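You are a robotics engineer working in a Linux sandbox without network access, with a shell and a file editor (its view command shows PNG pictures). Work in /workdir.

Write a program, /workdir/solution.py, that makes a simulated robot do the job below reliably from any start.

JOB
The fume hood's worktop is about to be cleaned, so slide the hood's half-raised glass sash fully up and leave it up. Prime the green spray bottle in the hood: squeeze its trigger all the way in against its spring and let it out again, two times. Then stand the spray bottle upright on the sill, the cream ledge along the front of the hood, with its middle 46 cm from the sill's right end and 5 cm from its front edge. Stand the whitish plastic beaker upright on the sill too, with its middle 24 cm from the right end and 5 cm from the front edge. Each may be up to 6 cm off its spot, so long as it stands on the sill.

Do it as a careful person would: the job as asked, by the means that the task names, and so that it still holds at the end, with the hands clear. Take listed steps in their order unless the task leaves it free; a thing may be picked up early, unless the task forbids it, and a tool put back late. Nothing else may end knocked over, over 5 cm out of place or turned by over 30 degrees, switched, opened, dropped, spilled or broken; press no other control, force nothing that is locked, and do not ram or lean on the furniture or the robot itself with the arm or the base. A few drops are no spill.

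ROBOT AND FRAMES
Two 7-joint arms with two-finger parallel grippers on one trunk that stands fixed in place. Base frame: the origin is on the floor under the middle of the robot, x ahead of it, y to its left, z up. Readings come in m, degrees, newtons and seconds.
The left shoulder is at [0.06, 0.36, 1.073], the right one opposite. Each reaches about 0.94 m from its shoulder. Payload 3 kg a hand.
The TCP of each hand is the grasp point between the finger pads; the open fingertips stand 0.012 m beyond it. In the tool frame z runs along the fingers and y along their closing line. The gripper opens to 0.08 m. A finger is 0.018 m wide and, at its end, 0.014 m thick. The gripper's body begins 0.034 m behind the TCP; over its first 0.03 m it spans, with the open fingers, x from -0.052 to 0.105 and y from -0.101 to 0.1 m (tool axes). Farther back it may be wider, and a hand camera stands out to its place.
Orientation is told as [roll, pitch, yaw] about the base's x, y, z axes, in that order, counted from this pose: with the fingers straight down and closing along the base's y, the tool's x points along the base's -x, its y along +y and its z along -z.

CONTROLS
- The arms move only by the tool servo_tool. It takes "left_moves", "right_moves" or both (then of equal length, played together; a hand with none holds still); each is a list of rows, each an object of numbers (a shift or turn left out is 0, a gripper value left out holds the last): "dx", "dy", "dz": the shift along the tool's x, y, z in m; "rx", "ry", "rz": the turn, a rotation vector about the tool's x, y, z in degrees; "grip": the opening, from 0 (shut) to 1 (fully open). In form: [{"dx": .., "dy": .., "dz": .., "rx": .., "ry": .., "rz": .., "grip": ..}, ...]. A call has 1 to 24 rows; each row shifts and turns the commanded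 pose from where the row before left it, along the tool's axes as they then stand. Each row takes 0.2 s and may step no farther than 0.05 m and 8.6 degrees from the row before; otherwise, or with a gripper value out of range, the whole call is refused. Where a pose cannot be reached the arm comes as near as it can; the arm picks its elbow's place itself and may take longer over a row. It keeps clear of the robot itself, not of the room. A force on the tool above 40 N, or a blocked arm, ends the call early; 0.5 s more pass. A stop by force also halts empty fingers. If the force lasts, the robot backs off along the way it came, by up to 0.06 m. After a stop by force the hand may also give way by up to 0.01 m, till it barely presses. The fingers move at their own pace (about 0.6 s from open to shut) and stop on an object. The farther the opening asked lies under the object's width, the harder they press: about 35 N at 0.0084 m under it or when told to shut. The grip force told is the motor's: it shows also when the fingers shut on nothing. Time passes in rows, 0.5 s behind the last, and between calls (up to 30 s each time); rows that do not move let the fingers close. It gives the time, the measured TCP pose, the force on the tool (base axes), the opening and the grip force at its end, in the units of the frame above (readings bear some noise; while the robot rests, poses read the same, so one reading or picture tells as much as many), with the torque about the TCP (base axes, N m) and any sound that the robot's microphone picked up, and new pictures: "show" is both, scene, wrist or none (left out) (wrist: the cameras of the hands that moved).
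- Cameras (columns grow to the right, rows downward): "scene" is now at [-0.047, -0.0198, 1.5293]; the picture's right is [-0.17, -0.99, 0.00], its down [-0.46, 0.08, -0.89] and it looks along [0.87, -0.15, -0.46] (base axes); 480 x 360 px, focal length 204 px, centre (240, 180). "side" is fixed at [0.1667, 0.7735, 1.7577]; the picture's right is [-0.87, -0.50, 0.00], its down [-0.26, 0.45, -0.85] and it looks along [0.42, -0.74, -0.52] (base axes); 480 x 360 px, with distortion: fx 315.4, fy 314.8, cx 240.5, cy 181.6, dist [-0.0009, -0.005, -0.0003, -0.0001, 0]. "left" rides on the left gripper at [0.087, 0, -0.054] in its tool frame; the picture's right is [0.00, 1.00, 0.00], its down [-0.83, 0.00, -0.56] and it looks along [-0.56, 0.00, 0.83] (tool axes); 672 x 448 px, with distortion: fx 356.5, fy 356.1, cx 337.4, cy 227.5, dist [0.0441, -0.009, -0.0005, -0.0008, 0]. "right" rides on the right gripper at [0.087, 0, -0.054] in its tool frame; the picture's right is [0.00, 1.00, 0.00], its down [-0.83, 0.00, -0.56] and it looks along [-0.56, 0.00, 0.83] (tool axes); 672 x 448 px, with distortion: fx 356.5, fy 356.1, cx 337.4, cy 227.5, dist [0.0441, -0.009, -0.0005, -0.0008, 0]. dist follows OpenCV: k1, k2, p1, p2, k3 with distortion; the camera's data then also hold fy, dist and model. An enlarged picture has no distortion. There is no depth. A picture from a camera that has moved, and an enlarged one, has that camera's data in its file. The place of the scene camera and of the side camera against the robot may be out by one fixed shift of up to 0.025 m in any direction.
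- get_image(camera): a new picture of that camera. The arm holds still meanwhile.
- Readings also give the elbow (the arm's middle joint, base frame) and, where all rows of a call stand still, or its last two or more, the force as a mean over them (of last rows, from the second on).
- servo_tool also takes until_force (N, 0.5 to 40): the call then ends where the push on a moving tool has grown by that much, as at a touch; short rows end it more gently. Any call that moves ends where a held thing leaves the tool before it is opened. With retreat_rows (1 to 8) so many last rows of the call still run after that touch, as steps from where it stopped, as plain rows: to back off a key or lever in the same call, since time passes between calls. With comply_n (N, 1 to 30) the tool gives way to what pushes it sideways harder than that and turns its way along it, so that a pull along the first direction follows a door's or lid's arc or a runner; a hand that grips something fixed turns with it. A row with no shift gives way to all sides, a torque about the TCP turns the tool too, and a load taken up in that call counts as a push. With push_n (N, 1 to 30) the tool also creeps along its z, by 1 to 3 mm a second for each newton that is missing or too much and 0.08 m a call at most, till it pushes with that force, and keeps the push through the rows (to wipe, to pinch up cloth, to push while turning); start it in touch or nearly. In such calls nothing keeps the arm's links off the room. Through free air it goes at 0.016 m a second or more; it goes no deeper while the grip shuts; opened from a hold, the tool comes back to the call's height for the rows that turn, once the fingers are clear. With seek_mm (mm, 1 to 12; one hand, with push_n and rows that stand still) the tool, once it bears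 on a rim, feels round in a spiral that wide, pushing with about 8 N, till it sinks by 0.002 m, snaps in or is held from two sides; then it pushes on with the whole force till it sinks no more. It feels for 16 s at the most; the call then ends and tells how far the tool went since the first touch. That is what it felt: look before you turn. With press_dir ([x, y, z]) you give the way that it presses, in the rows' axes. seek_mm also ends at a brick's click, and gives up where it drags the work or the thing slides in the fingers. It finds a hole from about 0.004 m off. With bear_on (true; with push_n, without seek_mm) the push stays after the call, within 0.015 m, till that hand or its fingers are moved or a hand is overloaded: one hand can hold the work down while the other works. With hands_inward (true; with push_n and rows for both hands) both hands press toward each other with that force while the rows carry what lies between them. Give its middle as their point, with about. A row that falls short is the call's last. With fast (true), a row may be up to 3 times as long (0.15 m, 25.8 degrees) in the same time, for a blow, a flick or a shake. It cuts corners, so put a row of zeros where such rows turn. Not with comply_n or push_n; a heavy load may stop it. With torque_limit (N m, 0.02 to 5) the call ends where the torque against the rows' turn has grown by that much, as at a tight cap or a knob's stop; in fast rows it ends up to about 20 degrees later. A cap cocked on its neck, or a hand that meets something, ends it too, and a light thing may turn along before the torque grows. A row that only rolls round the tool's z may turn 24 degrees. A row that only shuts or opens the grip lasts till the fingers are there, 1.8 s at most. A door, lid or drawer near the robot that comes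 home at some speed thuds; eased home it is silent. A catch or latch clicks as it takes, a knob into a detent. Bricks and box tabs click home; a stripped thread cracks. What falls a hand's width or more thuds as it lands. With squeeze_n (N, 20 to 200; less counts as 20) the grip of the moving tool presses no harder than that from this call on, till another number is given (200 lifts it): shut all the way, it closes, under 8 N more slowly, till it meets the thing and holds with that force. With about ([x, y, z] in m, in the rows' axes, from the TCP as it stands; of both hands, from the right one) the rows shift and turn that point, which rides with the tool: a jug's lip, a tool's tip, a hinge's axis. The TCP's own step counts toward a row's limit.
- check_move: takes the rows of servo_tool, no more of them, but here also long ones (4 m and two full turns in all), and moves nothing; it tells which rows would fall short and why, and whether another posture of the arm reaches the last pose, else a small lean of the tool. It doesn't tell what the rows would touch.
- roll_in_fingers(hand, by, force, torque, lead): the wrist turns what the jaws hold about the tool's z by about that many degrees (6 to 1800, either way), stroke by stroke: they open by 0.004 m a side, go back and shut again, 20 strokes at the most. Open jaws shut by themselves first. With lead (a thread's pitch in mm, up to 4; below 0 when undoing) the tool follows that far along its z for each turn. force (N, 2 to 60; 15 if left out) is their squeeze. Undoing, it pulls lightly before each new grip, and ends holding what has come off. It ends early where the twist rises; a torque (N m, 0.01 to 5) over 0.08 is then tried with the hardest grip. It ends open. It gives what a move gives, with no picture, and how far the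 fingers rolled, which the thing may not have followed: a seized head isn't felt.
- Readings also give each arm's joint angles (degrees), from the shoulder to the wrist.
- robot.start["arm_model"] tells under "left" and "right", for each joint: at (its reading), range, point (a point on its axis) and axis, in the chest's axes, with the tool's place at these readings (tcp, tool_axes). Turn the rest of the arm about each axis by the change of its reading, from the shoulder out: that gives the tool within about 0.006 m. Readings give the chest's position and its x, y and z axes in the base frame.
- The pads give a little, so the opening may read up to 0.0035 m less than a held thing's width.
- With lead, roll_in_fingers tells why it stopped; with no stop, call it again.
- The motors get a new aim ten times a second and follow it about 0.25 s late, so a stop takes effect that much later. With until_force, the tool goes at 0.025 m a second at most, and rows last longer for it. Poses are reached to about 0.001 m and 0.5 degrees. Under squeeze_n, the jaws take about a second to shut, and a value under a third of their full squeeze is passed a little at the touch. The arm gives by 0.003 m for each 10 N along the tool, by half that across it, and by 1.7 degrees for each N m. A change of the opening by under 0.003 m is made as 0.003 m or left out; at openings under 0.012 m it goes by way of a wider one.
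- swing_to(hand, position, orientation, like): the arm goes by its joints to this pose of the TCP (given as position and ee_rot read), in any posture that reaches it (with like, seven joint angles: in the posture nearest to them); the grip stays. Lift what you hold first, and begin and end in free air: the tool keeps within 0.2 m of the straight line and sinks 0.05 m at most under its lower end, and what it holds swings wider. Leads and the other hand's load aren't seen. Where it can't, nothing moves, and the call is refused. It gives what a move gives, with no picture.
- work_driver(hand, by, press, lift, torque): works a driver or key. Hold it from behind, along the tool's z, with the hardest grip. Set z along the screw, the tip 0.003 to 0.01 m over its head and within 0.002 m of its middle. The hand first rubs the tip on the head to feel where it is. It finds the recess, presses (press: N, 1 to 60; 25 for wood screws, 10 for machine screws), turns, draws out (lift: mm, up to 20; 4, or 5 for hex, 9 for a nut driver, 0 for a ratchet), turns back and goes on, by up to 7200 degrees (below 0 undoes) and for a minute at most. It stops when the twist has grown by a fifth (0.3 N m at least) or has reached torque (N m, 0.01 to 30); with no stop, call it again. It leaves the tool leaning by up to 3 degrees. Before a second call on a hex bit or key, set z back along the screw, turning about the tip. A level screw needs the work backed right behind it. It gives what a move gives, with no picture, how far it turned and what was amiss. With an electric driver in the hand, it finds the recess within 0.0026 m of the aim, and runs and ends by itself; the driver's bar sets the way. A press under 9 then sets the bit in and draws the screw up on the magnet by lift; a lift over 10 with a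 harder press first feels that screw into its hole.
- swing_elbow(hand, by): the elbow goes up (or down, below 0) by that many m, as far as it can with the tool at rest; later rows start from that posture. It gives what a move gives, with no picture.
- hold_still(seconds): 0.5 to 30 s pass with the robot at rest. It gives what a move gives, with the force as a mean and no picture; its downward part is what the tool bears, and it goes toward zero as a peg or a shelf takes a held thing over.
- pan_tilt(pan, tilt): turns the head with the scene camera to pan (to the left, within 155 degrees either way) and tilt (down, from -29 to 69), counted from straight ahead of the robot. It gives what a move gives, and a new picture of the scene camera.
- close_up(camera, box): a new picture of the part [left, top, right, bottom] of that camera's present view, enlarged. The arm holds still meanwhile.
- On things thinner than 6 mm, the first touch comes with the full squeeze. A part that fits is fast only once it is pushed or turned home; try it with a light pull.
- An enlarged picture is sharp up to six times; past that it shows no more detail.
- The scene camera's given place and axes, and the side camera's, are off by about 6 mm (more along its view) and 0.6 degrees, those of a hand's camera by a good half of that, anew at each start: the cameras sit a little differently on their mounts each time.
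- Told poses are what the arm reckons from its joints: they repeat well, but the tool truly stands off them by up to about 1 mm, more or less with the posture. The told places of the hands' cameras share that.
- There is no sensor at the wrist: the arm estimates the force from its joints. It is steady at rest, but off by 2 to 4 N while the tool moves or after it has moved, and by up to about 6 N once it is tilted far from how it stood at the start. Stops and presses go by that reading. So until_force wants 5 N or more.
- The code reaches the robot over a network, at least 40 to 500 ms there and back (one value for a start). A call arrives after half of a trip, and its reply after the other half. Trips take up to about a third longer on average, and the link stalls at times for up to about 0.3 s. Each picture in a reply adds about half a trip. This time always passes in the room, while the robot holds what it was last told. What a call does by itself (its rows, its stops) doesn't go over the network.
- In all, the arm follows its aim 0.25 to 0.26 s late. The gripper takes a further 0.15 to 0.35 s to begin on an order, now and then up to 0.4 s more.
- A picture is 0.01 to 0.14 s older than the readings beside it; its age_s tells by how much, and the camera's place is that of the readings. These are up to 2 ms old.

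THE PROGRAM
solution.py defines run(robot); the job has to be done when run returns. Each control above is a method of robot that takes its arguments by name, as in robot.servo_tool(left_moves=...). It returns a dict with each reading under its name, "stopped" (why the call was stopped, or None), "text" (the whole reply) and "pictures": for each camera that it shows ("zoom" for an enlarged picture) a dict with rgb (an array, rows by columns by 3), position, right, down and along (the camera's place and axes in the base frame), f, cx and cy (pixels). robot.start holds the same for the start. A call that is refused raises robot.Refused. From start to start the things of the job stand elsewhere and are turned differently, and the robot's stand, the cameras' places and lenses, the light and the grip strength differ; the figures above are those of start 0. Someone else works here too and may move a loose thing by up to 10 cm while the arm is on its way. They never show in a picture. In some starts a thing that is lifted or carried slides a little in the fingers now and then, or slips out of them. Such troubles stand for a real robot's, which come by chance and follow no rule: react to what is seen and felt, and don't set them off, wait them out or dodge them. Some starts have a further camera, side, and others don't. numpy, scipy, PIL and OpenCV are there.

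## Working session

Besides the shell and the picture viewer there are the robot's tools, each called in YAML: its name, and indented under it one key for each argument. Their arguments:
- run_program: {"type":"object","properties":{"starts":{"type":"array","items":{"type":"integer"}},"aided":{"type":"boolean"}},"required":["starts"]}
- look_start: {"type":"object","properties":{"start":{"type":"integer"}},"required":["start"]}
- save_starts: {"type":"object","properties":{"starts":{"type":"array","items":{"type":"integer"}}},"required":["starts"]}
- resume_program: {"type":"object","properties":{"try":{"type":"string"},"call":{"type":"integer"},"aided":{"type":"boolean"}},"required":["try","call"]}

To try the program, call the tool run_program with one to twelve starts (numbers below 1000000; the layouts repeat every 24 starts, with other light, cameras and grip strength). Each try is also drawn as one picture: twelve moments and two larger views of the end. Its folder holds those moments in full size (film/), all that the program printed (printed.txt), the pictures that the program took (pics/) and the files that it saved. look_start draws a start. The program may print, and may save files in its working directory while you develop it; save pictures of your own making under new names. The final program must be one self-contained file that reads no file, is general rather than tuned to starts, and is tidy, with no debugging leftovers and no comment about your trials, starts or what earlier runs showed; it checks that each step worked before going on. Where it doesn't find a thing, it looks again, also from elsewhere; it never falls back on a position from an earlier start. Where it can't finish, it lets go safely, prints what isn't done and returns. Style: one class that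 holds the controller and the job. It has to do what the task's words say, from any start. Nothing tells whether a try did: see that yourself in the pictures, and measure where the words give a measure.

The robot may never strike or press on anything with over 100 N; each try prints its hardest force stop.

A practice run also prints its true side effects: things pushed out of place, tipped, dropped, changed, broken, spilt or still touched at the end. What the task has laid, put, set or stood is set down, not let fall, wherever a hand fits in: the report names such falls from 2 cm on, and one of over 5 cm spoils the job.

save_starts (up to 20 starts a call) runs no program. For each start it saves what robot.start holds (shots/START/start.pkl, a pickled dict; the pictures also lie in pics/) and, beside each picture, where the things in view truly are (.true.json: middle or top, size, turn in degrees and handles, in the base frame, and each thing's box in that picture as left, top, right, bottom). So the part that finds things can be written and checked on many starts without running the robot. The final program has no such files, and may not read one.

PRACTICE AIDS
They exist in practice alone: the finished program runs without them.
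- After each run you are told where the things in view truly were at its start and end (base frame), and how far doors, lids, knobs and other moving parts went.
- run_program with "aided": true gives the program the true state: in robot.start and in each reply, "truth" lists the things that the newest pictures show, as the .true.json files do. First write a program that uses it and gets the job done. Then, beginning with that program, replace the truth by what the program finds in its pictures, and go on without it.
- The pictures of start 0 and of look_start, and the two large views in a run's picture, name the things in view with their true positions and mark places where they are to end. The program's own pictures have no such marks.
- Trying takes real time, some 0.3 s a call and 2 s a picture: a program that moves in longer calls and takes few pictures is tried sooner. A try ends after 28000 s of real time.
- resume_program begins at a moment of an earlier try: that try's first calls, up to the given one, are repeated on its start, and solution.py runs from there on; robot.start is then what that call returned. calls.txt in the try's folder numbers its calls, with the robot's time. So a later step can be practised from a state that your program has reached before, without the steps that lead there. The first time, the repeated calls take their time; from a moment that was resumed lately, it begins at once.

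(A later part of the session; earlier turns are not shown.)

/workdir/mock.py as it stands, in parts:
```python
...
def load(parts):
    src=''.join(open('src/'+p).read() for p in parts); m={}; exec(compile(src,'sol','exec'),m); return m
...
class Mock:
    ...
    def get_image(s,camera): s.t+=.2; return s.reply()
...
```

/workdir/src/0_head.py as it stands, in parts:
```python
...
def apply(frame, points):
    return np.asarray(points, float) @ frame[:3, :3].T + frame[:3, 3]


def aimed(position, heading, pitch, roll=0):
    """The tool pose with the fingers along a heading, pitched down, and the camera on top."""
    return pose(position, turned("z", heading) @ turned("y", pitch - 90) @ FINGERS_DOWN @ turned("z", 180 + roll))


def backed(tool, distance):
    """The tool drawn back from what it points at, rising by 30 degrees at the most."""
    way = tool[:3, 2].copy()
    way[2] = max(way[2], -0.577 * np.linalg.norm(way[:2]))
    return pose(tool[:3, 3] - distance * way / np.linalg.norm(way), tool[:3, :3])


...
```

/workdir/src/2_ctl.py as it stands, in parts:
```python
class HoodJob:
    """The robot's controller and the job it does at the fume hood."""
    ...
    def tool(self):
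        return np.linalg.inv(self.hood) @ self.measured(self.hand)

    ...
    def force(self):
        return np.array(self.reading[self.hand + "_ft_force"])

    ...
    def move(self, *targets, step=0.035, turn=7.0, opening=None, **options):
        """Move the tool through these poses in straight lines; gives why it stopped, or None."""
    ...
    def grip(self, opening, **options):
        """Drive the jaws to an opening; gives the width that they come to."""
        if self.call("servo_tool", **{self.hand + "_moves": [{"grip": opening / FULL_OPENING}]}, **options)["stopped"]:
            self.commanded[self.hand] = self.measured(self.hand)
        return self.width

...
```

```bash
cd /workdir && cat src/1_see.py
```

```text
def prepared(shot):
    """A picture with its camera: the pose in the base frame and the lens."""
    rgb = np.asarray(shot["rgb"], np.float32)
    return SimpleNamespace(
        rgb=rgb, light=np.log(rgb.mean(2) + 10), hidden=np.zeros(rgb.shape[:2], np.uint8),
        camera=pose(shot["position"], np.column_stack([shot["right"], shot["down"], shot["along"]])),
        focal=np.array([shot["f"], shot.get("fy", shot["f"])]), centre=np.array([shot["cx"], shot["cy"]]) - 0.5,
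        lens=np.zeros(5) if shot.get("dist") is None else np.array(shot["dist"]))


def project(picture, points):
    local = (points - picture.camera[:3, 3]) @ picture.camera[:3, :3]
    flat = local[..., :2] / np.maximum(local[..., 2:], 1e-3)
    square = np.minimum((flat ** 2).sum(-1, keepdims=True), 3)
    k1, k2, p1, p2, k3 = picture.lens
    scale = 1 + square * (k1 + square * (k2 + square * k3)) + 2 * (p2 * flat[..., :1] + p1 * flat[..., 1:])
    return picture.centre + picture.focal * (flat * scale + square * [p2, p1])


def smoothed(picture, layer, blur):
    """A blurred layer of the picture, which is NaN where the fingers hide the view."""
    layer = cv2.GaussianBlur(layer, (0, 0), blur)
    layer[picture.hidden > 0] = np.nan
    return layer


def sample(picture, layer, points):
    """The layer's values at rows and columns of points; NaN where they aren't in view."""
    return cv2.remap(layer, project(picture, points).astype(np.float32), None, cv2.INTER_LINEAR,
                     borderValue=(np.nan,) * 4)


def climb(score, start, step, halvings):
    """Raise a score, which takes rows of parameters, by ever finer steps; gives the parameters and it."""
    here = np.array(start, float)
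    moves = np.array(list(itertools.product(*[(0, -size, size) if size else (0,) for size in np.broadcast_to(step, here.shape)])))
    for _ in range(halvings + 1):
        for _ in range(12):
            scores = score(here + moves)
            here = here + moves[scores.argmax()]
            if scores.argmax() == 0:
                break
        moves = moves / 2
    return here, scores.max()


def contrast(picture, layer, points, across):
    """How much higher the layer is on one side of these edge points; 0 where that can't be seen."""
    return np.nan_to_num(sample(picture, layer, points + across) - sample(picture, layer, points - across))


def along_edges(edges, count):
    """Evenly spread points on straight edges, and for each the way across its edge."""
    edges = np.asarray(edges, float)
    return np.linspace(edges[:, 0], edges[:, 1], count, axis=1).reshape(-1, 3), np.repeat(edges[:, 2], count, 0)


def seen_from(picture, camera):
    return SimpleNamespace(**{**vars(picture), "camera": camera})


def fill(canvas, pixels, value):
    """Paint the convex outline of these pixel positions."""
    outline = cv2.convexHull(np.round(np.clip(pixels, -5000, 5000) * 16).astype(np.int32))
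    cv2.fillConvexPoly(canvas, outline, value, shift=4)


def mount(shift=0.0):
    """A hand camera's pose in its tool's frame."""
    return pose(CAMERA_PLACE + shift, turned("y", -CAMERA_DIP) @ turned("z", 90))


def find_camera_shift(picture, width):
    """How far a hand camera sits from its told place, judged by where it sees the fingers."""
    picture = seen_from(picture, mount())
    points, across = along_edges(FINGER_EDGES + np.outer((width / 2, width / 2, 0), (0, 1, 0)), 5)
    points, across = (np.concatenate([part, part * [1, -1, 1]]) for part in (points, across))

    def score(blur):
        layer = smoothed(picture, picture.light, blur)
        return lambda shifts: np.sqrt(np.abs(contrast(picture, layer, points - shifts[:, None], 4e-4 * blur * across))).mean(1)

    shifts = np.array(list(itertools.product(np.linspace(-0.012, 0.012, 15), repeat=3)))
    starts = shifts[np.argsort(-score(2.0)(shifts))[:4]]
    fine = score(1.0)
    shift, quality = max((climb(fine, start, 6e-4, 2) for start in starts), key=lambda fit: fit[1])
    return shift if quality > 0.35 else np.zeros(3)


def hide_fingers(picture, shift, width):
    for side, block in itertools.product((-1, 1), FINGER_BLOCKS):
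        corners = [(x, side * (width / 2 + y), z) for x in (-0.011, 0.0095) for y, z in block]
        fill(picture.hidden, project(seen_from(picture, mount(shift)), np.array(corners)), 1)


def search_sill(picture):
    """Search a picture for the right end of a long bright ledge; gives the score and the hood's frame."""
    cell, best = 0.008, (0.0, None)
    layer = smoothed(picture, picture.light, 1.0)
    plan = np.stack(np.meshgrid(np.arange(0.3, 1.2, cell), np.arange(-0.9, 1.0, cell), [SILL], indexing="ij"), -1)[:, :, 0]
    bright = np.nanpercentile(layer, 98)
    for yaw in range(-75, 76, 3):
        top = sample(picture, layer, plan @ turned("z", yaw).T)

        def step(rows, columns):
            return np.nan_to_num(np.clip((top - np.roll(top, (-rows, -columns), (0, 1))) / 0.25, -1, 1))

        def mean(values, rows, columns):
            size = (columns[1] - columns[0], rows[1] - rows[0])
            return np.roll(cv2.blur(values, size, anchor=(0, 0), borderType=cv2.BORDER_CONSTANT), (-rows[0], -columns[0]), (0, 1))

        lit = np.nan_to_num(np.clip(1.5 - (bright - top) / 0.6, 0, 1))
        front, back, end = lit * step(-2, 0), lit * step(2, 0), lit * step(0, -3)
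        score = (mean(front, (1, 2), (1, 55)) + mean(front, (1, 2), (1, 12)) - mean(front, (1, 2), (-14, -1))
                 + mean(back, (10, 11), (1, 30)) + mean(end, (1, 9), (1, 3)) + mean(lit, (1, 10), (1, 55))) / 5
        row, column = np.unravel_index(score.argmax(), score.shape)
        if score[row, column] > best[0]:
            best = (score[row, column], pose(turned("z", yaw) @ (plan[row, column] * [1, 1, 0]), turned("z", yaw)))
    return best


def edge_score(pictures, edges, reach):
    """A score for rows of placings (x, y, z, yaw) of edges: how well the pictures show them there."""
    points, across = along_edges(edges, 14)
    layers = [smoothed(picture, picture.light, 1.0) for picture in pictures]

    def score(placings):
        placed = points + placings[:, None, :3] + np.radians(placings[:, None, 3:]) * (points[:, 1:2] - 0.2) * [-1, 0, 0]
        return np.sum([np.tanh(contrast(picture, layer, placed, reach * across) / 0.4).mean(1)
                       for picture, layer in zip(pictures, layers)], 0)
    return score


def fit_sill(pictures, doubt):
    """The move of the hood's frame that lays the sill's edges on those in the pictures, and its score."""
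    def scan(placing, axis, edges, reaches):
        tried = placing + np.outer(np.arange(-doubt, doubt, 0.001), np.eye(4)[axis])
        return tried[sum(edge_score(pictures, edges, reach)(tried) for reach in reaches).argmax()]

    placing = scan(np.zeros(4), 0, SILL_EDGES, (0.008, 0.016))
    for reach in (0.012, 0.005, 0.002):
        placing, quality = climb(edge_score(pictures, SILL_EDGES, reach), placing, reach * np.array([0.5, 0, 0, 100]), 2)
    placing = scan(placing, 1, END_EDGES, (0.002, 0.005, 0.013))
    return pose((placing[0] + 0.2 * np.radians(placing[3]), placing[1], 0), turned("z", placing[3])), quality


def rail_edges(end):
    return [[(RAIL_X, 0.06, z), (RAIL_X, end, z), (0, 0, np.sign(z))] for z in (-RAIL_BELOW, RAIL_ABOVE)]


def search_rail(pictures):
    """The height at which the pictures show a dark, plain band across the hood's mouth."""
    heights, total = np.arange(SILL + 0.04, 1.52, 0.004), 0
    plane = np.stack(np.meshgrid([RAIL_X], np.arange(0.06, 0.7, 0.008), heights, indexing="ij"), -1)[0]
    for picture in pictures:
        light = sample(picture, smoothed(picture, picture.light, 0.7), plane)
        above, upper, lower, below = (np.roll(light, -rows, 1) for rows in (7, 2, -3, -9))
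        darker = np.minimum(above - upper, below - lower + 0.2) - np.abs(upper - lower)
        total += cv2.blur(np.nan_to_num(np.tanh(darker / 0.3)).mean(0).clip(0), (1, 5)).ravel()
    return heights[total.argmax()]


def fit_handle(picture, height):
    """Where a close picture shows the middle of the sash's handle, near this height; or None."""
    tried = np.array(list(itertools.product(np.arange(-0.02, 0.021, 0.004), [0], height + np.arange(-0.05, 0.05, 0.001), [0])))
    start = tried[edge_score([picture], rail_edges(0.3), 0.002)(tried).argmax()]
    placing, quality = climb(edge_score([picture], rail_edges(0.3), 0.0007), start, (0.001, 0, 0.0005, 0.5), 2)
    along = np.arange(0.06, 0.36, 0.001)
    strip = np.stack(np.meshgrid([HANDLE_X], along, np.linspace(-0.004, 0.004, 9), indexing="ij"), -1)[0] + placing[:3]
    gloss = np.nan_to_num(np.ptp(sample(picture, smoothed(picture, picture.light, 1.0), strip), axis=1))
    gloss = np.convolve(np.tanh(gloss / 0.4), np.ones(round(HANDLE_LENGTH * 1000)) / (HANDLE_LENGTH * 1000), "same")
    NOTE('handle q%.2f %.2f'%(quality, gloss.max()))
    if quality < 0.3 or gloss.max() < 0.5:
        return None
    return np.array([HANDLE_X + placing[0], along[gloss > gloss.max() - 0.03].mean(), placing[2]])


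def bottle_colours(picture):
    """Two layers from 0 to 1: how surely each pixel is the bottle's green, and its orange."""
    rgb = picture.rgb
    plain = (np.ptp(rgb, axis=2) < 0.3 * rgb.max(2)) & (rgb.min(2) > 70) & (rgb.max(2) < 245)
    cast = np.median(rgb[plain], 0) if plain.any() else np.ones(3)
    red, green, blue = cv2.GaussianBlur(rgb * (cast.mean() / cast).astype(np.float32), (0, 0), 0.7).transpose(2, 0, 1)
    greens = (green - np.maximum(red, blue)) / (green + 12)
    oranges = np.minimum.reduce([(green - blue) / (green + 25) - 0.1, 3 * (green / (red + 1) - 0.25), 3 * (0.95 - green / (red + 1))])
    return np.clip(0.5 + (greens - 0.17) / 0.14, 0, 1), np.clip(0.5 + (oranges - 0.24) / 0.16, 0, 1)


def ring(z, half_length, half_width, count=20):
    """Points on a level oval; the longer it is, the squarer its ends."""
    angles = np.arange(count) * 2 * np.pi / count
    oval = np.column_stack([np.cos(angles), np.sin(angles)])
    oval = np.sign(oval) * np.abs(oval) ** (half_width / half_length) ** 0.8 * (half_length, half_width)
    return np.column_stack([oval, np.full(count, z)])


def standing(floor, x, y, heading, lean_x=0.0, lean_y=0.0):
    """The pose of a thing on a floor, leaning about the point of its axis that lies over x, y at the neck's height."""
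    axes = Rotation.from_rotvec((-lean_y, lean_x, 0), degrees=True).as_matrix() @ turned("z", heading)
    return pose((x - NECK_GRIP * axes[0, 2], y - NECK_GRIP * axes[1, 2], floor), axes)


def standing_places(step):
    """Rows of (x, y, floor) all over the sill and the worktop."""
    return np.array([(x, y, floor) for first, last, floor in ((0.025, 0.085, SILL), (0.11, 0.36, WORKTOP))
                     for x in np.arange(first, last, step) for y in np.arange(0.03, 0.7, step)])


def bottle_match(picture):
    """A function that draws the bottle at a pose; it gives the area that agrees with the picture, less the
    area that doesn't, and that as a share of the area drawn."""
    paints = {"green": (1, 0, 0), "orange": (0, 2, 0), "label": (0, 0, 1), "white": (0, 0, 0)}
    parts = ([(colour, np.concatenate([ring(*size) for size in rings])) for colour, rings in BOTTLE_RINGS]
             + [(colour, [(x, y, z) for x, z in corners for y in (-half, half)]) for colour, half, corners in BOTTLE_SLABS])
    corners = np.concatenate([points for _, points in parts])
    ends = np.cumsum([0] + [len(points) for _, points in parts])
    green, orange = bottle_colours(picture)
    worth = np.dstack([2 * green - 1, 2 * orange - 1, green]) * (picture.hidden == 0)[..., None]

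    def match(bottle):
        pixels = project(picture, apply(bottle, corners))
        left, top = np.clip(pixels.min(0), 0, np.subtract(green.shape[::-1], 1)).astype(int)
        right, bottom = np.clip(pixels.max(0) + 2, 1, green.shape[::-1]).astype(int)
        canvas = np.zeros((bottom - top, right - left, 3), np.float32)
        nozzle_in_front = (picture.camera[:3, 3] - bottle[:3, 3]) @ bottle[:3, 0] > 0.045
        for part in (0, 1, 2, 3, 4, 5, 6, 8, 9, 7) if nozzle_in_front else (5, 6, 7, 0, 1, 2, 3, 4, 8, 9):
            fill(canvas, pixels[ends[part]:ends[part + 1]] - (left, top), paints[parts[part][0]])
        match.canvas=canvas#DEV
        agreed = float(np.einsum("ijk,ijk", canvas, worth[top:bottom, left:right]))
        return agreed, agreed / (np.dot(cv2.sumElems(canvas), (1, 1, 0.5, 0)) + 300)
    return match


def settle_bottle(match, floor, start, steps, trials):
    """The best fitting placing near a start, (x, y, heading) and maybe two leans, and how well it fits."""
    simplex = np.vstack([start - np.array(steps) / len(steps), start + np.diag(steps)])
    fit = minimize(lambda placing: -match(standing(floor, *placing))[0], start, method="Nelder-Mead",
                   options={"initial_simplex": simplex, "maxfev": trials, "xatol": 1, "fatol": 0.5})
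    return -fit.fun, floor, fit.x


def find_bottle(picture, guess=None, least=0.65):
    """The pose of the bottle that stands in this picture, at a guess or anywhere; None if none does."""
    match = bottle_match(picture)
    if guess is None:
        places = standing_places(0.004)
        green, orange = (smoothed(picture, layer, 2.0) for layer in bottle_colours(picture))
        body = [(x, y, z) for z, r in ((0.075, 0.018), (0.1, 0.016), (0.13, 0.008)) for x, y in ring(0, r, r, 4)[:, :2]]
        score = (np.nan_to_num(sample(picture, green, places[:, None] + body)).mean(1)
                 + np.nan_to_num(sample(picture, orange, places[:, None] + ring(0.17, 0.01, 0.01, 4))).mean(1) / 3)
        fits = []
        for floor in (SILL, WORKTOP):
            here = score * (places[:, 2] == floor)
            if here.max() > max(0.6, 0.8 * score.max()):
                x, y, _ = places[here > here.max() - 0.05].mean(0)
                fits += [settle_bottle(match, floor, (x, y, heading), (0.008, 0.008, 15), 35) for heading in range(0, 360, 40)]
        starts = [(floor, placing) for _, floor, placing in sorted(fits, key=lambda fit: -fit[0])[:3]]
    else:
        starts = [(guess[2, 3], (*apply(guess, (0, 0, NECK_GRIP))[:2], heading_of(guess)))]
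    fits = [settle_bottle(match, floor, (*placing, 0, 0), (0.004, 0.004, 8, 2, 2), 250) for floor, placing in starts]
    if not fits:
        return None
    _, floor, placing = max(fits, key=lambda fit: fit[0])
    bottle = standing(floor, *placing)
    NOTE('bottle q%.2f'%match(bottle)[1])
    return bottle if match(bottle)[1] > least and lean_of(bottle) < 12 else None


def beaker_score(picture, reach):
    """A score for rows of (x, y, floor): is there a bright rim round a plain mouth, over plain, darker walls?"""
    layer = smoothed(picture, picture.light, reach / 0.0035)
    outward = ring(0, 1, 1, 24)
    heights = np.repeat([0.1, 0.3, 0.5, 0.7], 2)[:, None]

    def score(places):
        foot = places[:, None]
        inner, rim, outer, mouth = (sample(picture, layer, foot + (0, 0, BEAKER_HEIGHT) + (BEAKER_RIM + off) * outward)
                                    for off in (-1.5 * reach, 0, 1.5 * reach, -0.012))
        ridge = np.tanh((rim - inner) / 0.1) + np.tanh(np.abs(rim - outer) / 0.1) + np.tanh((rim - outer) / 0.1)
        rough = np.tanh(np.abs(mouth - np.roll(mouth, 1, 1)) / 0.2)
        across = np.cross(foot - picture.camera[:3, 3], (0, 0, 1))
        across = across / np.linalg.norm(across, axis=2, keepdims=True) * np.tile([-1, 1], 4)[:, None]
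        walls = foot + heights * (0, 0, BEAKER_HEIGHT) + (BEAKER_BASE + heights * (BEAKER_RIM - BEAKER_BASE)) * across
        darker = np.tanh(contrast(picture, layer, walls, 1.4 * reach * across) / 0.15)
        return 0.85 * np.nan_to_num(ridge / 3).mean(1) + 0.15 * darker.mean(1) - 0.3 * np.nan_to_num(rough, nan=1).mean(1)
    return score


def find_beaker(picture):
    """The pose of the beaker that stands in this picture; None if none does."""
    places = standing_places(0.0035)
    starts = places[np.argsort(-beaker_score(picture, 0.0045)(places))[:12]]
    fine = beaker_score(picture, 0.0025)
    place, quality = max((climb(fine, start, (0.002, 0.002, 0), 2) for start in starts), key=lambda fit: fit[1])
    NOTE('beaker q%.2f'%quality)
    return pose(place, np.eye(3)) if quality > 0.52 else None
```

```bash
cd /workdir && cat src/9_dev.py && cat vis.py && cat runs/011_start70/dev.txt | cut -c1-260
```

```text
# ---------------------------------------------------------------- dev wrapper
import pickle, time
LOG = open("dev.txt", "w")
def NOTE(*t): print("      ", *t, file=LOG, flush=True)
class Dev:
    def __init__(s, robot):
        s.r = robot; s.start = robot.start; s.Refused = robot.Refused; s.truth_db = {}; s.n = 0; s.job = None; s.seen = []
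        s.note(robot.start)
    def note(s, o):
        t = o.get("truth")
        if t:
            s.seen = []
            for k in (t["things"] if isinstance(t, dict) else t):
                s.truth_db[k["name"]] = k; s.seen.append(k["name"])
    def __getattr__(s, name):
        def call(**k):
            o = getattr(s.r, name)(**k); s.n += 1; s.note(o); j = s.job; h = j.hand
            if name == "get_image":
                with open(f"log_{s.n:03d}.pkl", "wb") as f:
                    pickle.dump(dict(tag="", pic=o["pictures"][k["camera"]], truth=dict(s.truth_db), seen=s.seen, hood=j.hood, shift=j.camera_shift, things=dict(j.things), reading={k: v for k, v in j.reading.items() if k not in ("pictures",)}), f)
                print(f"{s.n:3d} PIC", file=LOG, flush=True); return o
            t = np.linalg.inv(j.hood) @ pose(o.get(h + "_position", j.reading[h + "_position"]), turned("xyz", o.get(h + "_ee_rot", j.reading[h + "_ee_rot"])) @ FINGERS_DOWN)
            rows = k.get(h + "_moves") or []
            opts = {a: b for a, b in k.items() if not a.endswith("moves") and a not in ("position", "orientation", "like", "hand")}
            snd = [l for l in o["text"].splitlines() if ("sound" in l.lower() or "heard" in l.lower()) and l.replace("click", "").strip(" ,") != "heard:"]
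            print(f"{s.n:3d} t={o.get('t', 0):5.1f} {name[:5]} {len(rows):2d}{h[0]} {t[:3, 3].round(3)} h{np.degrees(np.arctan2(t[1, 2], t[0, 2])):.0f} p{np.degrees(-np.arcsin(t[2, 2])):.0f}",
                  f"F={np.round(o.get(h + '_ft_force', 0)).astype(int)} w={o.get(h + '_width')} g={o.get(h + '_gripper_force')}", list(opts.values()) or "", (o["stopped"] or "")[:110], snd or "", file=LOG, flush=True)
            return o
        return call
    def tru(s, name):
        t = s.truth_db.get({"bottle": "bench cleaner bottle", "beaker": "plastic beaker"}.get(name, name)); H = s.job.hood
        if t is None: return None, None
        if name == "hood sill":
            yaw = t["yaw"] + 90; o = np.array(t["top"]) - turned("z", yaw) @ [0.059, 0.41, 0]
            return pose((o[0], o[1], 0), turned("z", yaw)), 0
        if name == "bottle":
            c = np.array(t["centre"]) + turned("z", t["yaw"]) @ [0.0085, 0, 0]
            return np.linalg.inv(H) @ pose((c[0], c[1], t["foot_top_z"][0]), turned("z", t["yaw"] + 180)), t["tilt"]
        c = t["centre"]
        return np.linalg.inv(H) @ pose((c[0], c[1], t["foot_top_z"][0]), H[:3, :3]), t["tilt"]

def traced(fn, after):
    def f(*a, **k):
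        r = fn(*a, **k); after(r, *a); return r
    return f

def run(robot):
    global find_bottle, find_beaker, fit_handle
    np.set_printoptions(suppress=True)
    d = Dev(robot); j = d.job = HoodJob(d); t = time.process_time()
    def thing(name):
        def after(r, *a):
            T, tilt = d.tru(name); z = 0.11 if name == "bottle" else 0.0
            out = f"{name}: " + ("None" if r is None else f"{r[:3, 3].round(3)} n={heading_of(r):.0f} lean={lean_of(r):.1f}")
            if T is not None:
                out += f" | true {T[:3, 3].round(3)} n={heading_of(T):.0f} tilt={tilt}"
                if r is not None: out += f" err={((apply(r, (0, 0, z)) - apply(T, (0, 0, z))) * 1000).round()}"
                if name == "bottle": out += f" trig={d.truth_db.get('bench cleaner bottle trigger', {}).get('now')}"
            NOTE(out)
        return after
    find_bottle, find_beaker = traced(find_bottle, thing("bottle")), traced(find_beaker, thing("beaker"))
    def handle(r, *a):
        s = d.truth_db.get("hood sash")
        NOTE("handle", r if r is None else r.round(4), "" if s is None or r is None else f"err={((r - apply(np.linalg.inv(j.hood), s['handles'][0])) * 1000).round()}")
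    fit_handle = traced(fit_handle, handle)
    def hood(r, *a):
        T, _ = d.tru("hood sill")
        if T is not None: E = np.linalg.inv(T) @ j.hood; NOTE("hood", r, (E[:2, 3] * 1000).round(), round(heading_of(E), 1))
    j.refine_hood = traced(j.refine_hood, hood)
    j.plan = traced(j.plan, lambda r, *a: NOTE("plan", a[0], r and r.kind))
    j.run()
    print("cpu", round(time.process_time() - t), "calls", d.n, "t", j.reading["t"])
import sys,pickle,glob,time; sys.path.insert(0,".")
exec(open('src/0_head.py').read()+open('src/1_see.py').read())
NOTE=lambda t: print(t,end=" ")
np.set_printoptions(suppress=True,linewidth=200)
from kin import truth,hood_of
def hoodT(th): O,yaw=hood_of(th); return pose(O,turned('z',yaw))
def handpic(shot,shift,w,H=np.eye(4)):
    p=prepared(shot); hide_fingers(p,shift,w); p.camera=np.linalg.inv(H)@p.camera@np.linalg.inv(mount())@mount(shift); return p
import os
_c=pickle.load(open('tmp/shift.pkl','rb')) if os.path.exists('tmp/shift.pkl') else {}
def shift_of(s,h,r=None):
    if (s,h) not in _c:
        r=r or pickle.load(open(f'shots/{s}/start.pkl','rb')); _c[s,h]=find_camera_shift(prepared(r['pictures'][h]),r[h+'_width']); pickle.dump(_c,open('tmp/shift.pkl','wb'))
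    return _c[s,h]
def err(T,H): E=np.linalg.inv(H)@T; return np.r_[E[:2,3]*1000,heading_of(E)]
def logs(run):
    out=[]
    s=int(run.split('start')[1])
    for f in sorted(glob.glob(f'runs/{run}/log_*.pkl')):
        d=pickle.load(open(f,'rb')); d['file']=f; d['start']=s; out.append(d)
    return out
def logpic(d): return handpic(d['pic'],shift_of(d['start'],'right'),d['reading']['right_width'],d['hood'])
def ortho(p,O,eu,ev,W,Hh,res):
    g=np.stack(np.meshgrid(np.arange(W),np.arange(Hh)),-1)*res
    P=np.array(O)+g[...,:1]*np.array(eu)+g[...,1:]*np.array(ev)
    return np.nan_to_num(sample(p,p.rgb,P)).astype(np.uint8)[:,:,::-1].copy()
def true_thing(tr,H,name):
    t=tr['bench cleaner bottle' if name=='bottle' else 'plastic beaker']
    if name=='bottle':
        c=np.array(t['centre'])+turned('z',t['yaw'])@[0.0085,0,0]; return np.linalg.inv(H)@pose((c[0],c[1],t['foot_top_z'][0]),turned('z',t['yaw']+180)),t['tilt']
    c=t['centre']; return np.linalg.inv(H)@pose((c[0],c[1],t['foot_top_z'][0]),H[:3,:3]),t['tilt']
RUNS=('007_start1','007_start5','007_start10','007_start2','007_start0','007_start22')
def residual(p,T):
    g,o=bottle_colours(p); pix=project(p,apply(T,np.concatenate([np.concatenate([ring(*s) for s in r]) for _,r in BOTTLE_RINGS]+[[(x,y,z) for x,z in c for y in(-h,h)] for _,h,c in BOTTLE_SLABS])))
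    l,t=np.clip(pix.min(0),0,(671,447)).astype(int); m=bottle_match(p); m(T); c=m.canvas; full=np.zeros(p.rgb.shape,np.float32); full[t:t+c.shape[0],l:l+c.shape[1]]=c
    im=p.rgb[:,:,::-1].astype(np.uint8).copy()
    for k,col in ((0,(255,0,255)),(1,(255,0,0)),(2,(0,255,255))):
        m=(full[...,k]>0).astype(np.uint8); im[(m-cv2.erode(m,np.ones((3,3),np.uint8)))>0]=col
    return im,(np.dstack([(full.max(2)>0)*.6,g*.9+o*.5,o])*255).clip(0,255).astype(np.uint8)
import json
def filepic(f,s,w,H):
    c=json.load(open(f.replace('.png','.json'))); c['rgb']=cv2.imread(f)[:,:,::-1]; return handpic(c,shift_of(s,'right'),w,H)
       hood True [ 4. -2.] -0.2
  1 t=  2.4 servo  3l [-0.818  0.798  1.5  ] h-45 p90 F=[-3 -2  2] w=0.0799 g=0.0   
  2 t=  6.7 swing  0r [-0.097  0.185  1.278] h-0 p0 F=[ 4 -1 -1] w=0.0799 g=0.0   
  3 t=  7.9 servo  1r [-0.096  0.185  1.278] h-0 p0 F=[ 4 -1 -1] w=0.0451 g=0.0   
  4 PIC
       handle q0.69 0.98
       handle [0.006  0.1805 1.269 ] err=[-3. -6.  2.]
  5 t= 10.0 servo  2r [-0.039  0.181  1.27 ] h-0 p0 F=[ 4 -1 -3] w=0.0451 g=0.1   
  6 PIC
       handle q0.75 0.99
       handle [0.0075 0.1785 1.268 ] err=[-2. -8.  1.]
  7 t= 11.3 servo  1r [-0.016  0.179  1.269] h-0 p0 F=[ 4  0 -1] w=0.0451 g=0.2   
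  8 t= 13.7 servo  1r [0.009 0.179 1.269] h-0 p0 F=[ 3  1 -2] w=0.0451 g=0.1 [10]  
  9 t= 14.9 servo  1r [0.009 0.179 1.267] h-0 p0 F=[ 2  1 -1] w=0.007 g=30.5  stopped in row 1 (right hand): the force on the tool passed its limit at 40 N (the readings are from after the 
 10 t= 16.0 servo  3r [0.009 0.179 1.268] h-0 p0 F=[ 3  0 -5] w=0.0078 g=1.7  stopped in row 2 (right hand): the held thing left the tool; the commanded pose is now the measured one 
 11 t= 25.2 servo 24r [0.009 0.179 1.468] h0 p1 F=[  2  -1 -13] w=0.0089 g=4.5 [20.0] stopped in row 23 (right hand): the force on the tool changed by as much as was asked; the commanded pose now  
 12 t= 26.7 servo  8r [0.009 0.179 1.468] h0 p0 F=[  2   0 -11] w=0.0085 g=4.3 [11.799999999999999] stopped in row 4 (right hand): the force on the tool changed by as much as was asked; the commanded pose now l 
 13 t= 29.1 servo  1r [0.009 0.179 1.467] h0 p0 F=[ 4 -1 -3] w=0.0448 g=0.0   
 14 t= 30.2 servo  2r [-0.06   0.179  1.469] h0 p-0 F=[ 5 -1 -1] w=0.0448 g=0.1   
 15 PIC
       handle q0.82 0.98
       handle [0.006  0.1805 1.4689] err=[-3. -6.  2.]
 16 t= 33.8 servo 12r [-0.092  0.22   1.164] h-5 p16 F=[ 4 -1 -1] w=0.0795 g=0.1   
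 17 t= 34.7 servo  1r [-0.095  0.222  1.165] h-5 p17 F=[ 3 -1 -2] w=0.0795 g=0.1   
 18 PIC
       hood True [-1.  3.] 0.1
       bottle q0.90
       bottle: [0.17  0.103 0.896] n=-7 lean=0.2 | true [0.172 0.101 0.896] n=-7 tilt=0 err=[-2.  3. -0.] trig=-0.0
       beaker q0.72
       beaker: [0.126 0.319 0.896] n=0 lean=0.0 | true [0.131 0.315 0.896] n=-0 tilt=3 err=[-4.  4. -0.]
       plan bottle None
       plan bottle neck
 19 t= 40.6 servo  7r [0.084 0.163 1.035] h-36 p0 F=[ 1  0 -1] w=0.0596 g=0.0   
 20 PIC
       bottle q0.93
       bottle: [0.173 0.101 0.896] n=-8 lean=0.4 | true [0.172 0.101 0.896] n=-7 tilt=0 err=[ 1.  1. -0.] trig=-0.0
 21 t= 42.7 servo  4r [0.153 0.116 1.036] h-35 p0 F=[ 2 -1 -1] w=0.0596 g=0.0   
 22 t= 44.2 servo  4r [0.168 0.104 1.036] h-35 p0 F=[ 1 -1 -2] w=0.0596 g=0.0 [8]  
 23 t= 46.0 servo  1r [0.168 0.104 1.036] h-35 p-0 F=[ 2 -1 -2] w=0.0318 g=29.8 [200]  
 24 t= 48.3 servo  8r [0.141 0.127 1.049] h-10 p0 F=[ 4 -1 -8] w=0.0318 g=30.3   
 25 t= 50.9 servo 11r [0.141 0.126 1.036] h-10 p0 F=[ 2 -2 -8] w=0.0318 g=29.8 [6] stopped in row 10 (right hand): the force on the tool changed by as much as was asked; the commanded pose now  
 26 t= 52.2 servo  1r [0.141 0.126 1.036] h-10 p0 F=[ 2 -1 -3] w=0.0477 g=0.0   
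 27 t= 53.9 servo  5r [0.062 0.14  1.036] h-10 p0 F=[ 4 -1 -3] w=0.0477 g=0.0   
 28 PIC
       bottle q0.93
       bottle: [0.146 0.125 0.896] n=17 lean=0.2 | true [0.145 0.125 0.896] n=18 tilt=0 err=[ 1.  1. -0.] trig=-0.0
       plan bottle None
       plan bottle neck
 29 t= 57.5 servo  3r [0.055 0.177 1.035] h-30 p-0 F=[ 2  0 -2] w=0.0599 g=0.1   
 30 PIC
       bottle q0.91
       bottle: [0.145 0.124 0.896] n=16 lean=0.5 | true [0.145 0.125 0.896] n=18 tilt=0 err=[ 1.  1. -0.] trig=-0.0
 31 t= 59.7 servo  4r [0.124 0.138 1.035] h-30 p-0 F=[ 2  0 -2] w=0.0599 g=0.1   
 32 t= 61.4 servo  5r [0.142 0.128 1.035] h-30 p-0 F=[ 2  1 -2] w=0.0599 g=0.0 [8]  
 33 t= 63.2 servo  1r [0.142 0.127 1.035] h-30 p0 F=[ 1  1 -3] w=0.034 g=29.7 [200]  
 34 t= 65.0 servo  6r [0.141 0.126 1.049] h-10 p0 F=[ 4  0 -7] w=0.034 g=29.7   
 35 t= 67.8 servo 11r [0.141 0.127 1.035] h-10 p0 F=[ 2 -1 -8] w=0.034 g=30.4 [6] stopped in row 11 (right hand): the force on the tool changed by as much as was asked; the commanded pose now  
 36 t= 68.9 servo  1r [0.141 0.127 1.035] h-10 p0 F=[ 3 -1 -3] w=0.0477 g=0.1   
 37 t= 70.6 servo  5r [0.062 0.14  1.035] h-10 p0 F=[ 4 -2 -1] w=0.0477 g=0.1   
 38 PIC
       bottle q0.89
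       bottle: [0.144 0.125 0.896] n=36 lean=0.5 | true [0.144 0.125 0.896] n=37 tilt=0 err=[ 1.  1. -0.] trig=-0.0
       plan bottle None
       plan bottle neck
 39 t= 74.4 servo  3r [0.055 0.177 1.035] h-30 p0 F=[ 3 -1 -2] w=0.0599 g=0.0   
 40 PIC
       bottle q0.86
       bottle: [0.144 0.125 0.896] n=35 lean=0.4 | true [0.144 0.125 0.896] n=37 tilt=0 err=[ 0.  1. -0.] trig=-0.0
 41 t= 76.7 servo  4r [0.123 0.137 1.035] h-30 p0 F=[ 3 -1 -2] w=0.0599 g=0.0   
 42 t= 78.2 servo  4r [0.141 0.128 1.034] h-30 p0 F=[ 2  0 -2] w=0.0599 g=0.1 [8]  
 43 t= 80.0 servo  1r [0.14  0.127 1.035] h-30 p0 F=[ 2 -1 -2] w=0.0348 g=30.5 [200]  
 44 t= 81.7 servo  5r [0.142 0.12  1.05 ] h-15 p-0 F=[4 3 3] w=0.0274 g=30.0   
 45 t= 82.8 servo 11r [0.141 0.119 1.05 ] h-15 p-0 F=[ 3  1 -1] w=0.0274 g=30.3 [6] stopped in row 2 (right hand): the force on the tool changed by as much as was asked; the commanded pose now l 
 46 t= 84.0 servo  1r [0.141 0.119 1.05 ] h-15 p-0 F=[2 0 0] w=0.0485 g=0.1   
 47 t= 85.5 servo  4r [0.141 0.118 1.035] h-16 p-0 F=[ 4 -2 -1] w=0.0485 g=0.0   
 48 t= 87.2 servo  5r [0.065 0.14  1.035] h-16 p-0 F=[ 2 -1 -3] w=0.0485 g=0.1   
 49 PIC
       bottle q0.86
       bottle: [0.142 0.121 0.896] n=46 lean=0.3 | true [0.142 0.12  0.896] n=47 tilt=0 err=[ 0.  1. -0.] trig=-0.0
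       plan bottle trigger
 50 t= 89.6 servo  3r [0.067 0.186 1.068] h-32 p3 F=[ 3  0 -1] w=0.0799 g=0.2   
 51 PIC
       bottle q0.82
       bottle: [0.143 0.123 0.896] n=48 lean=0.5 | true [0.142 0.12  0.896] n=47 tilt=0 err=[ 1.  2. -0.] trig=-0.0
 52 t= 91.9 servo  4r [0.137 0.145 1.065] h-32 p3 F=[ 2  0 -2] w=0.0799 g=0.1   
 53 t= 93.6 servo  5r [0.153 0.134 1.064] h-32 p3 F=[ 1  0 -2] w=0.0799 g=0.0 [8]  
 54 PIC
       bottle q0.62
       bottle: [0.143 0.12  0.896] n=49 lean=0.3 | true [0.142 0.12  0.896] n=47 tilt=0 err=[ 0. -1. -0.] trig=-0.0
 55 t= 95.6 servo  2r [0.151 0.132 1.064] h-32 p3 F=[ 2 -1 -2] w=0.0799 g=0.0   
 56 t= 96.7 servo  1r [0.151 0.132 1.064] h-32 p3 F=[ 2 -1 -2] w=0.0699 g=0.1 [200]  
 57 t= 98.7 servo  2r [0.148 0.127 1.064] h-32 p3 F=[2 0 1] w=0.0533 g=30.1   
 58 t= 99.6 servo  1r [0.148 0.127 1.064] h-32 p3 F=[2 0 1] w=0.0533 g=30.1   
 59 t=100.6 servo  2r [0.151 0.132 1.063] h-32 p3 F=[ 1 -1 -2] w=0.0799 g=0.1   
 60 t=101.5 servo  1r [0.151 0.132 1.063] h-32 p3 F=[ 1 -2 -2] w=0.0799 g=0.0   
 61 PIC
       bottle q0.58
       bottle: [0.145 0.119 0.896] n=48 lean=0.8 | true [0.142 0.119 0.896] n=48 tilt=0 err=[ 1. -1. -0.] trig=-0.0
 62 t=103.5 servo  1r [0.151 0.132 1.063] h-32 p3 F=[ 1 -1 -2] w=0.0699 g=0.0 [200]  
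 63 t=105.1 servo  2r [0.148 0.127 1.064] h-32 p3 F=[ 3 -1 -2] w=0.0533 g=29.7   
 64 t=105.9 servo  1r [0.148 0.127 1.064] h-32 p3 F=[ 3 -1 -2] w=0.0533 g=30.4   
 65 t=107.5 servo  2r [0.151 0.132 1.064] h-32 p3 F=[ 1  0 -1] w=0.0799 g=0.0   
 66 t=108.3 servo  1r [0.151 0.131 1.064] h-32 p3 F=[1 1 0] w=0.0799 g=0.0   
 67 PIC
       bottle q0.61
       bottle: [0.141 0.12  0.896] n=51 lean=0.1 | true [0.141 0.121 0.896] n=50 tilt=0 err=[ 0. -1. -0.] trig=-0.0
 68 t=110.4 servo  1r [0.149 0.133 1.064] h-32 p3 F=[ 0  0 -1] w=0.0799 g=0.0   
 69 t=112.1 servo  5r [0.082 0.175 1.068] h-32 p3 F=[ 1  0 -2] w=0.0799 g=0.1   
 70 t=113.9 servo  5r [-0.099  0.241  1.163] h-5 p17 F=[ 4  0 -2] w=0.0799 g=0.0   
 71 PIC
       bottle q0.78
       bottle: [0.139 0.124 0.896] n=50 lean=0.4 | true [0.141 0.121 0.896] n=50 tilt=0 err=[-2.  2. -0.] trig=-0.0
       beaker q0.79
       beaker: [0.126 0.319 0.896] n=0 lean=0.0 | true [0.131 0.315 0.896] n=-0 tilt=3 err=[-5.  3. -0.]
       plan bottle neck
 72 t=119.1 servo  6r [0.051 0.176 1.034] h-30 p-0 F=[ 1 -1 -3] w=0.0599 g=0.1   
 73 PIC
       bottle q0.85
       bottle: [0.14  0.124 0.896] n=50 lean=0.6 | true [0.141 0.121 0.896] n=50 tilt=0 err=[-0.  2. -0.] trig=-0.0
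 74 t=121.5 servo  4r [0.121 0.135 1.034] h-31 p-0 F=[ 1 -1 -2] w=0.0599 g=0.1   
 75 t=123.1 servo  5r [0.138 0.125 1.034] h-30 p-0 F=[ 1  0 -2] w=0.0599 g=0.0 [8]  
 76 t=124.6 servo  1r [0.137 0.125 1.035] h-31 p-0 F=[ 0 -1  0] w=0.0348 g=29.9 [200]  
 77 t=130.8 servo 24r [0.044 0.369 1.076] h4 p0 F=[ 5 -2 -5] w=0.0352 g=29.9   
 78 t=133.7 servo  7r [0.05  0.459 1.076] h10 p0 F=[ 4 -2 -7] w=0.0352 g=29.9   
 79 t=136.6 servo 14r [0.05  0.459 1.059] h9 p-0 F=[ 6 -1 -6] w=0.0348 g=29.9 [6] stopped in row 12 (right hand): the force on the tool changed by as much as was asked; the commanded pose now  
 80 t=137.9 servo  1r [0.05  0.459 1.06 ] h10 p-0 F=[ 5  0 -4] w=0.0477 g=0.1   
 81 t=138.9 servo  1r [0.049 0.459 1.057] h10 p-0 F=[ 4  1 -3] w=0.0477 g=0.3   
 82 t=140.6 servo  5r [-0.03   0.446  1.057] h10 p-0 F=[ 5 -1 -6] w=0.0477 g=0.0   
 83 t=142.2 servo  4r [-0.146  0.36   1.162] h7 p17 F=[ 5 -1 -9] w=0.0799 g=0.2   
 84 PIC
       bottle q-0.71
       bottle: None | true [-0.157  0.385  0.972] n=96 tilt=10 trig=-0.0
       bottle: None | true [-0.157  0.385  0.972] n=96 tilt=10 trig=-0.0
       beaker q0.29
       beaker: None | true [0.157 0.406 0.879] n=-0 tilt=64
 85 t=146.1 servo  4r [-0.048  0.268  1.127] h-20 p17 F=[ 2  1 -8] w=0.0799 g=0.0   
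 86 PIC
       bottle q0.00
       bottle: None | true [-0.039  0.292  0.937] n=69 tilt=5 trig=-0.0
       bottle: None | true [-0.039  0.292  0.937] n=69 tilt=5 trig=-0.0
       beaker q0.34
       beaker: None | true [0.157 0.406 0.879] n=-0 tilt=64
 87 t=149.9 servo  4r [-0.097  0.382  1.183] h10 p22 F=[ 3 -1 -7] w=0.0799 g=0.1   
 88 PIC
       bottle q-0.79
       bottle: None | true [-0.106  0.407  0.991] n=99 tilt=9 trig=-0.0
       bottle: None | true [-0.106  0.407  0.991] n=99 tilt=9 trig=-0.0
       beaker q0.36
       beaker: None | true [0.157 0.406 0.879] n=-0 tilt=64
```

```bash
cd /workdir && ls runs/011_start70 runs/011_start70/film runs/011_start70/pics | head -90; cat runs/011_start70/printed.txt | tail -5; sed -n 70,90p runs/011_start70/calls.txt | cut -c1-200
```

```text
runs/011_start70:
calls.txt
dev.txt
film
film.png
log_004.pkl
log_006.pkl
log_015.pkl
log_018.pkl
log_020.pkl
log_028.pkl
log_030.pkl
log_038.pkl
log_040.pkl
log_049.pkl
log_051.pkl
log_054.pkl
log_061.pkl
log_067.pkl
log_071.pkl
log_073.pkl
log_084.pkl
log_086.pkl
log_088.pkl
pics
printed.txt
solution.py

runs/011_start70/film:
00_0s.png
01_14s.png
02_30s.png
03_46s.png
04_58s.png
05_69s.png
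06_80s.png
07_92s.png
08_105s.png
09_119s.png
10_138s.png
11_150s.png

runs/011_start70/pics:
000_left.json
000_left.png
000_right.json
000_right.png
000_scene.json
000_scene.png
000_side.json
000_side.png
005_right.json
005_right.png
007_right.json
007_right.png
018_right.json
018_right.png
022_right.json
022_right.png
025_right.json
025_right.png
035_right.json
035_right.png
038_right.json
038_right.png
048_right.json
048_right.png
051_right.json
051_right.png
062_right.json
062_right.png
064_right.json
064_right.png
068_right.json
068_right.png
076_right.json
076_right.png
083_right.json
083_right.png
088_right.json
088_right.png
091_right.json
091_right.png
104_right.json
104_right.png
107_right.json
107_right.png
109_right.json
109_right.png
Stopped because the bottle is nowhere seen standing. Not done: standing the spray bottle on the sill, standing the beaker on the sill, checking the spray bottle's place.
cpu 25 calls 88 t 149.9
70 113.9 s servo_tool
71 114.0 s get_image
72 119.1 s servo_tool
73 119.3 s get_image
74 121.5 s servo_tool
75 123.1 s servo_tool
76 124.6 s servo_tool
77 130.8 s servo_tool
78 133.7 s servo_tool
79 136.6 s servo_tool
80 137.9 s servo_tool
81 138.9 s servo_tool
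82 140.6 s servo_tool
83 142.2 s servo_tool
84 142.3 s get_image
85 146.1 s servo_tool
86 146.4 s get_image
87 149.9 s servo_tool
88 150.0 s get_image
```

View /workdir/runs/011_start70/film/10_138s.png

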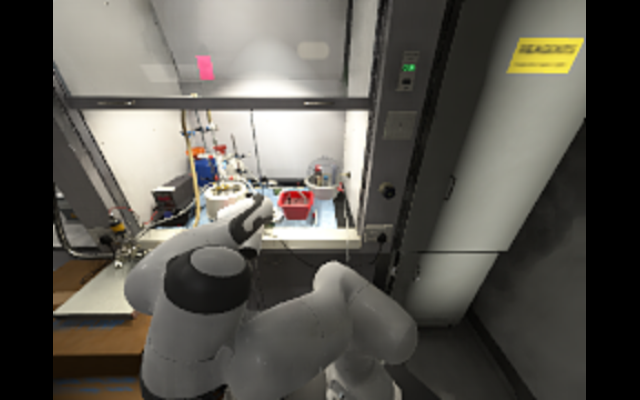

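View /workdir/runs/011_start70/pics/088_right.png

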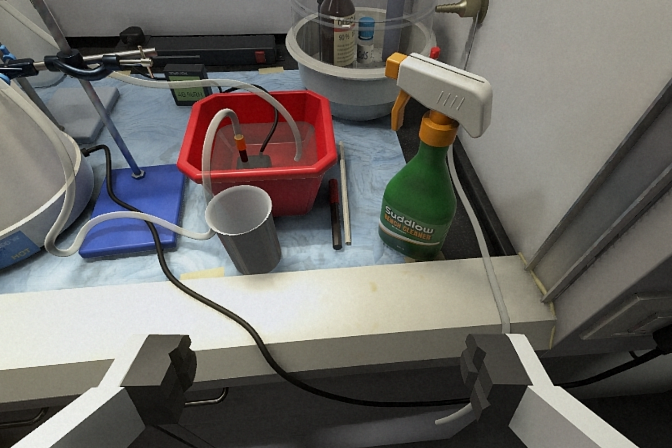

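View /workdir/runs/011_start70/pics/104_right.png

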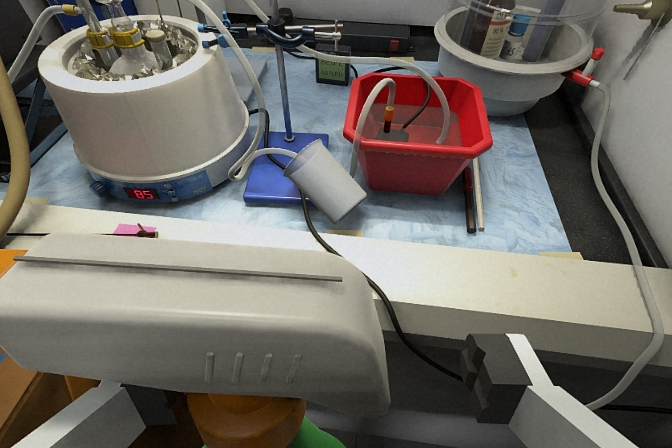

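```bash
cd /workdir && python3 - <<'E'
import pickle,numpy as np
d=pickle.load(open('runs/011_start70/log_073.pkl','rb'))
H=d['hood'].tolist()
src=open('src/0_head.py').read()+open('src/2_ctl.py').read()+f'''
def run(robot):
    np.set_printoptions(suppress=True)
    j=HoodJob(robot); j.hood=np.array({H})
    Hi=np.linalg.inv(j.hood)
    def tell(tag,cam="side"):
        o=robot.get_image(camera=cam); t=o["truth"]; t=t["things"] if isinstance(t,dict) else t
        s=""
        for k in t:
            if k["name"] in ("plastic beaker","bench cleaner bottle"):
                s+=f" | {{k['name'][:7]}} {{apply(Hi,k['centre']).round(3)}} yaw={{k.get('yaw')}} tilt={{k.get('tilt')}}"
        print(tag,j.tool[:3,3].round(3),j.force.round(),j.width,s)
    tell("grip")
    P=[aimed((0.1375,0.125,1.077),-30,0),aimed((0.09,0.15,1.077),-20,0),aimed((0.044,0.175,1.077),-10,0)]+[aimed((0.044,y,1.077),-10+20*(y-0.175)/0.285,0) for y in (0.22,0.26,0.30,0.34,0.38,0.42,0.459)]+[aimed((0.05,0.459,1.077),10,0)]
    for p in P:
        j.move(p,step=0.015,turn=4); tell("way")
    print(j.move(aimed((0.05,0.459,1.051),10,0),step=0.002,until_force=6)); tell("down"); tell("down","right")
    j.grip(0.048); tell("open"); tell("open","right")
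    j.move(aimed((0.05,0.459,1.057),10,0),step=0.004); tell("low")
    h=aimed((0.05,0.459,1.057),10,0)
    for b in (0.005,0.01,0.015,0.02,0.03):
        j.move(backed(h,b),step=0.005); tell("back %s"%b)
    tell("back","right")
'''
open('solution.py','w').write(src)
E
```

```text
(no output)
```

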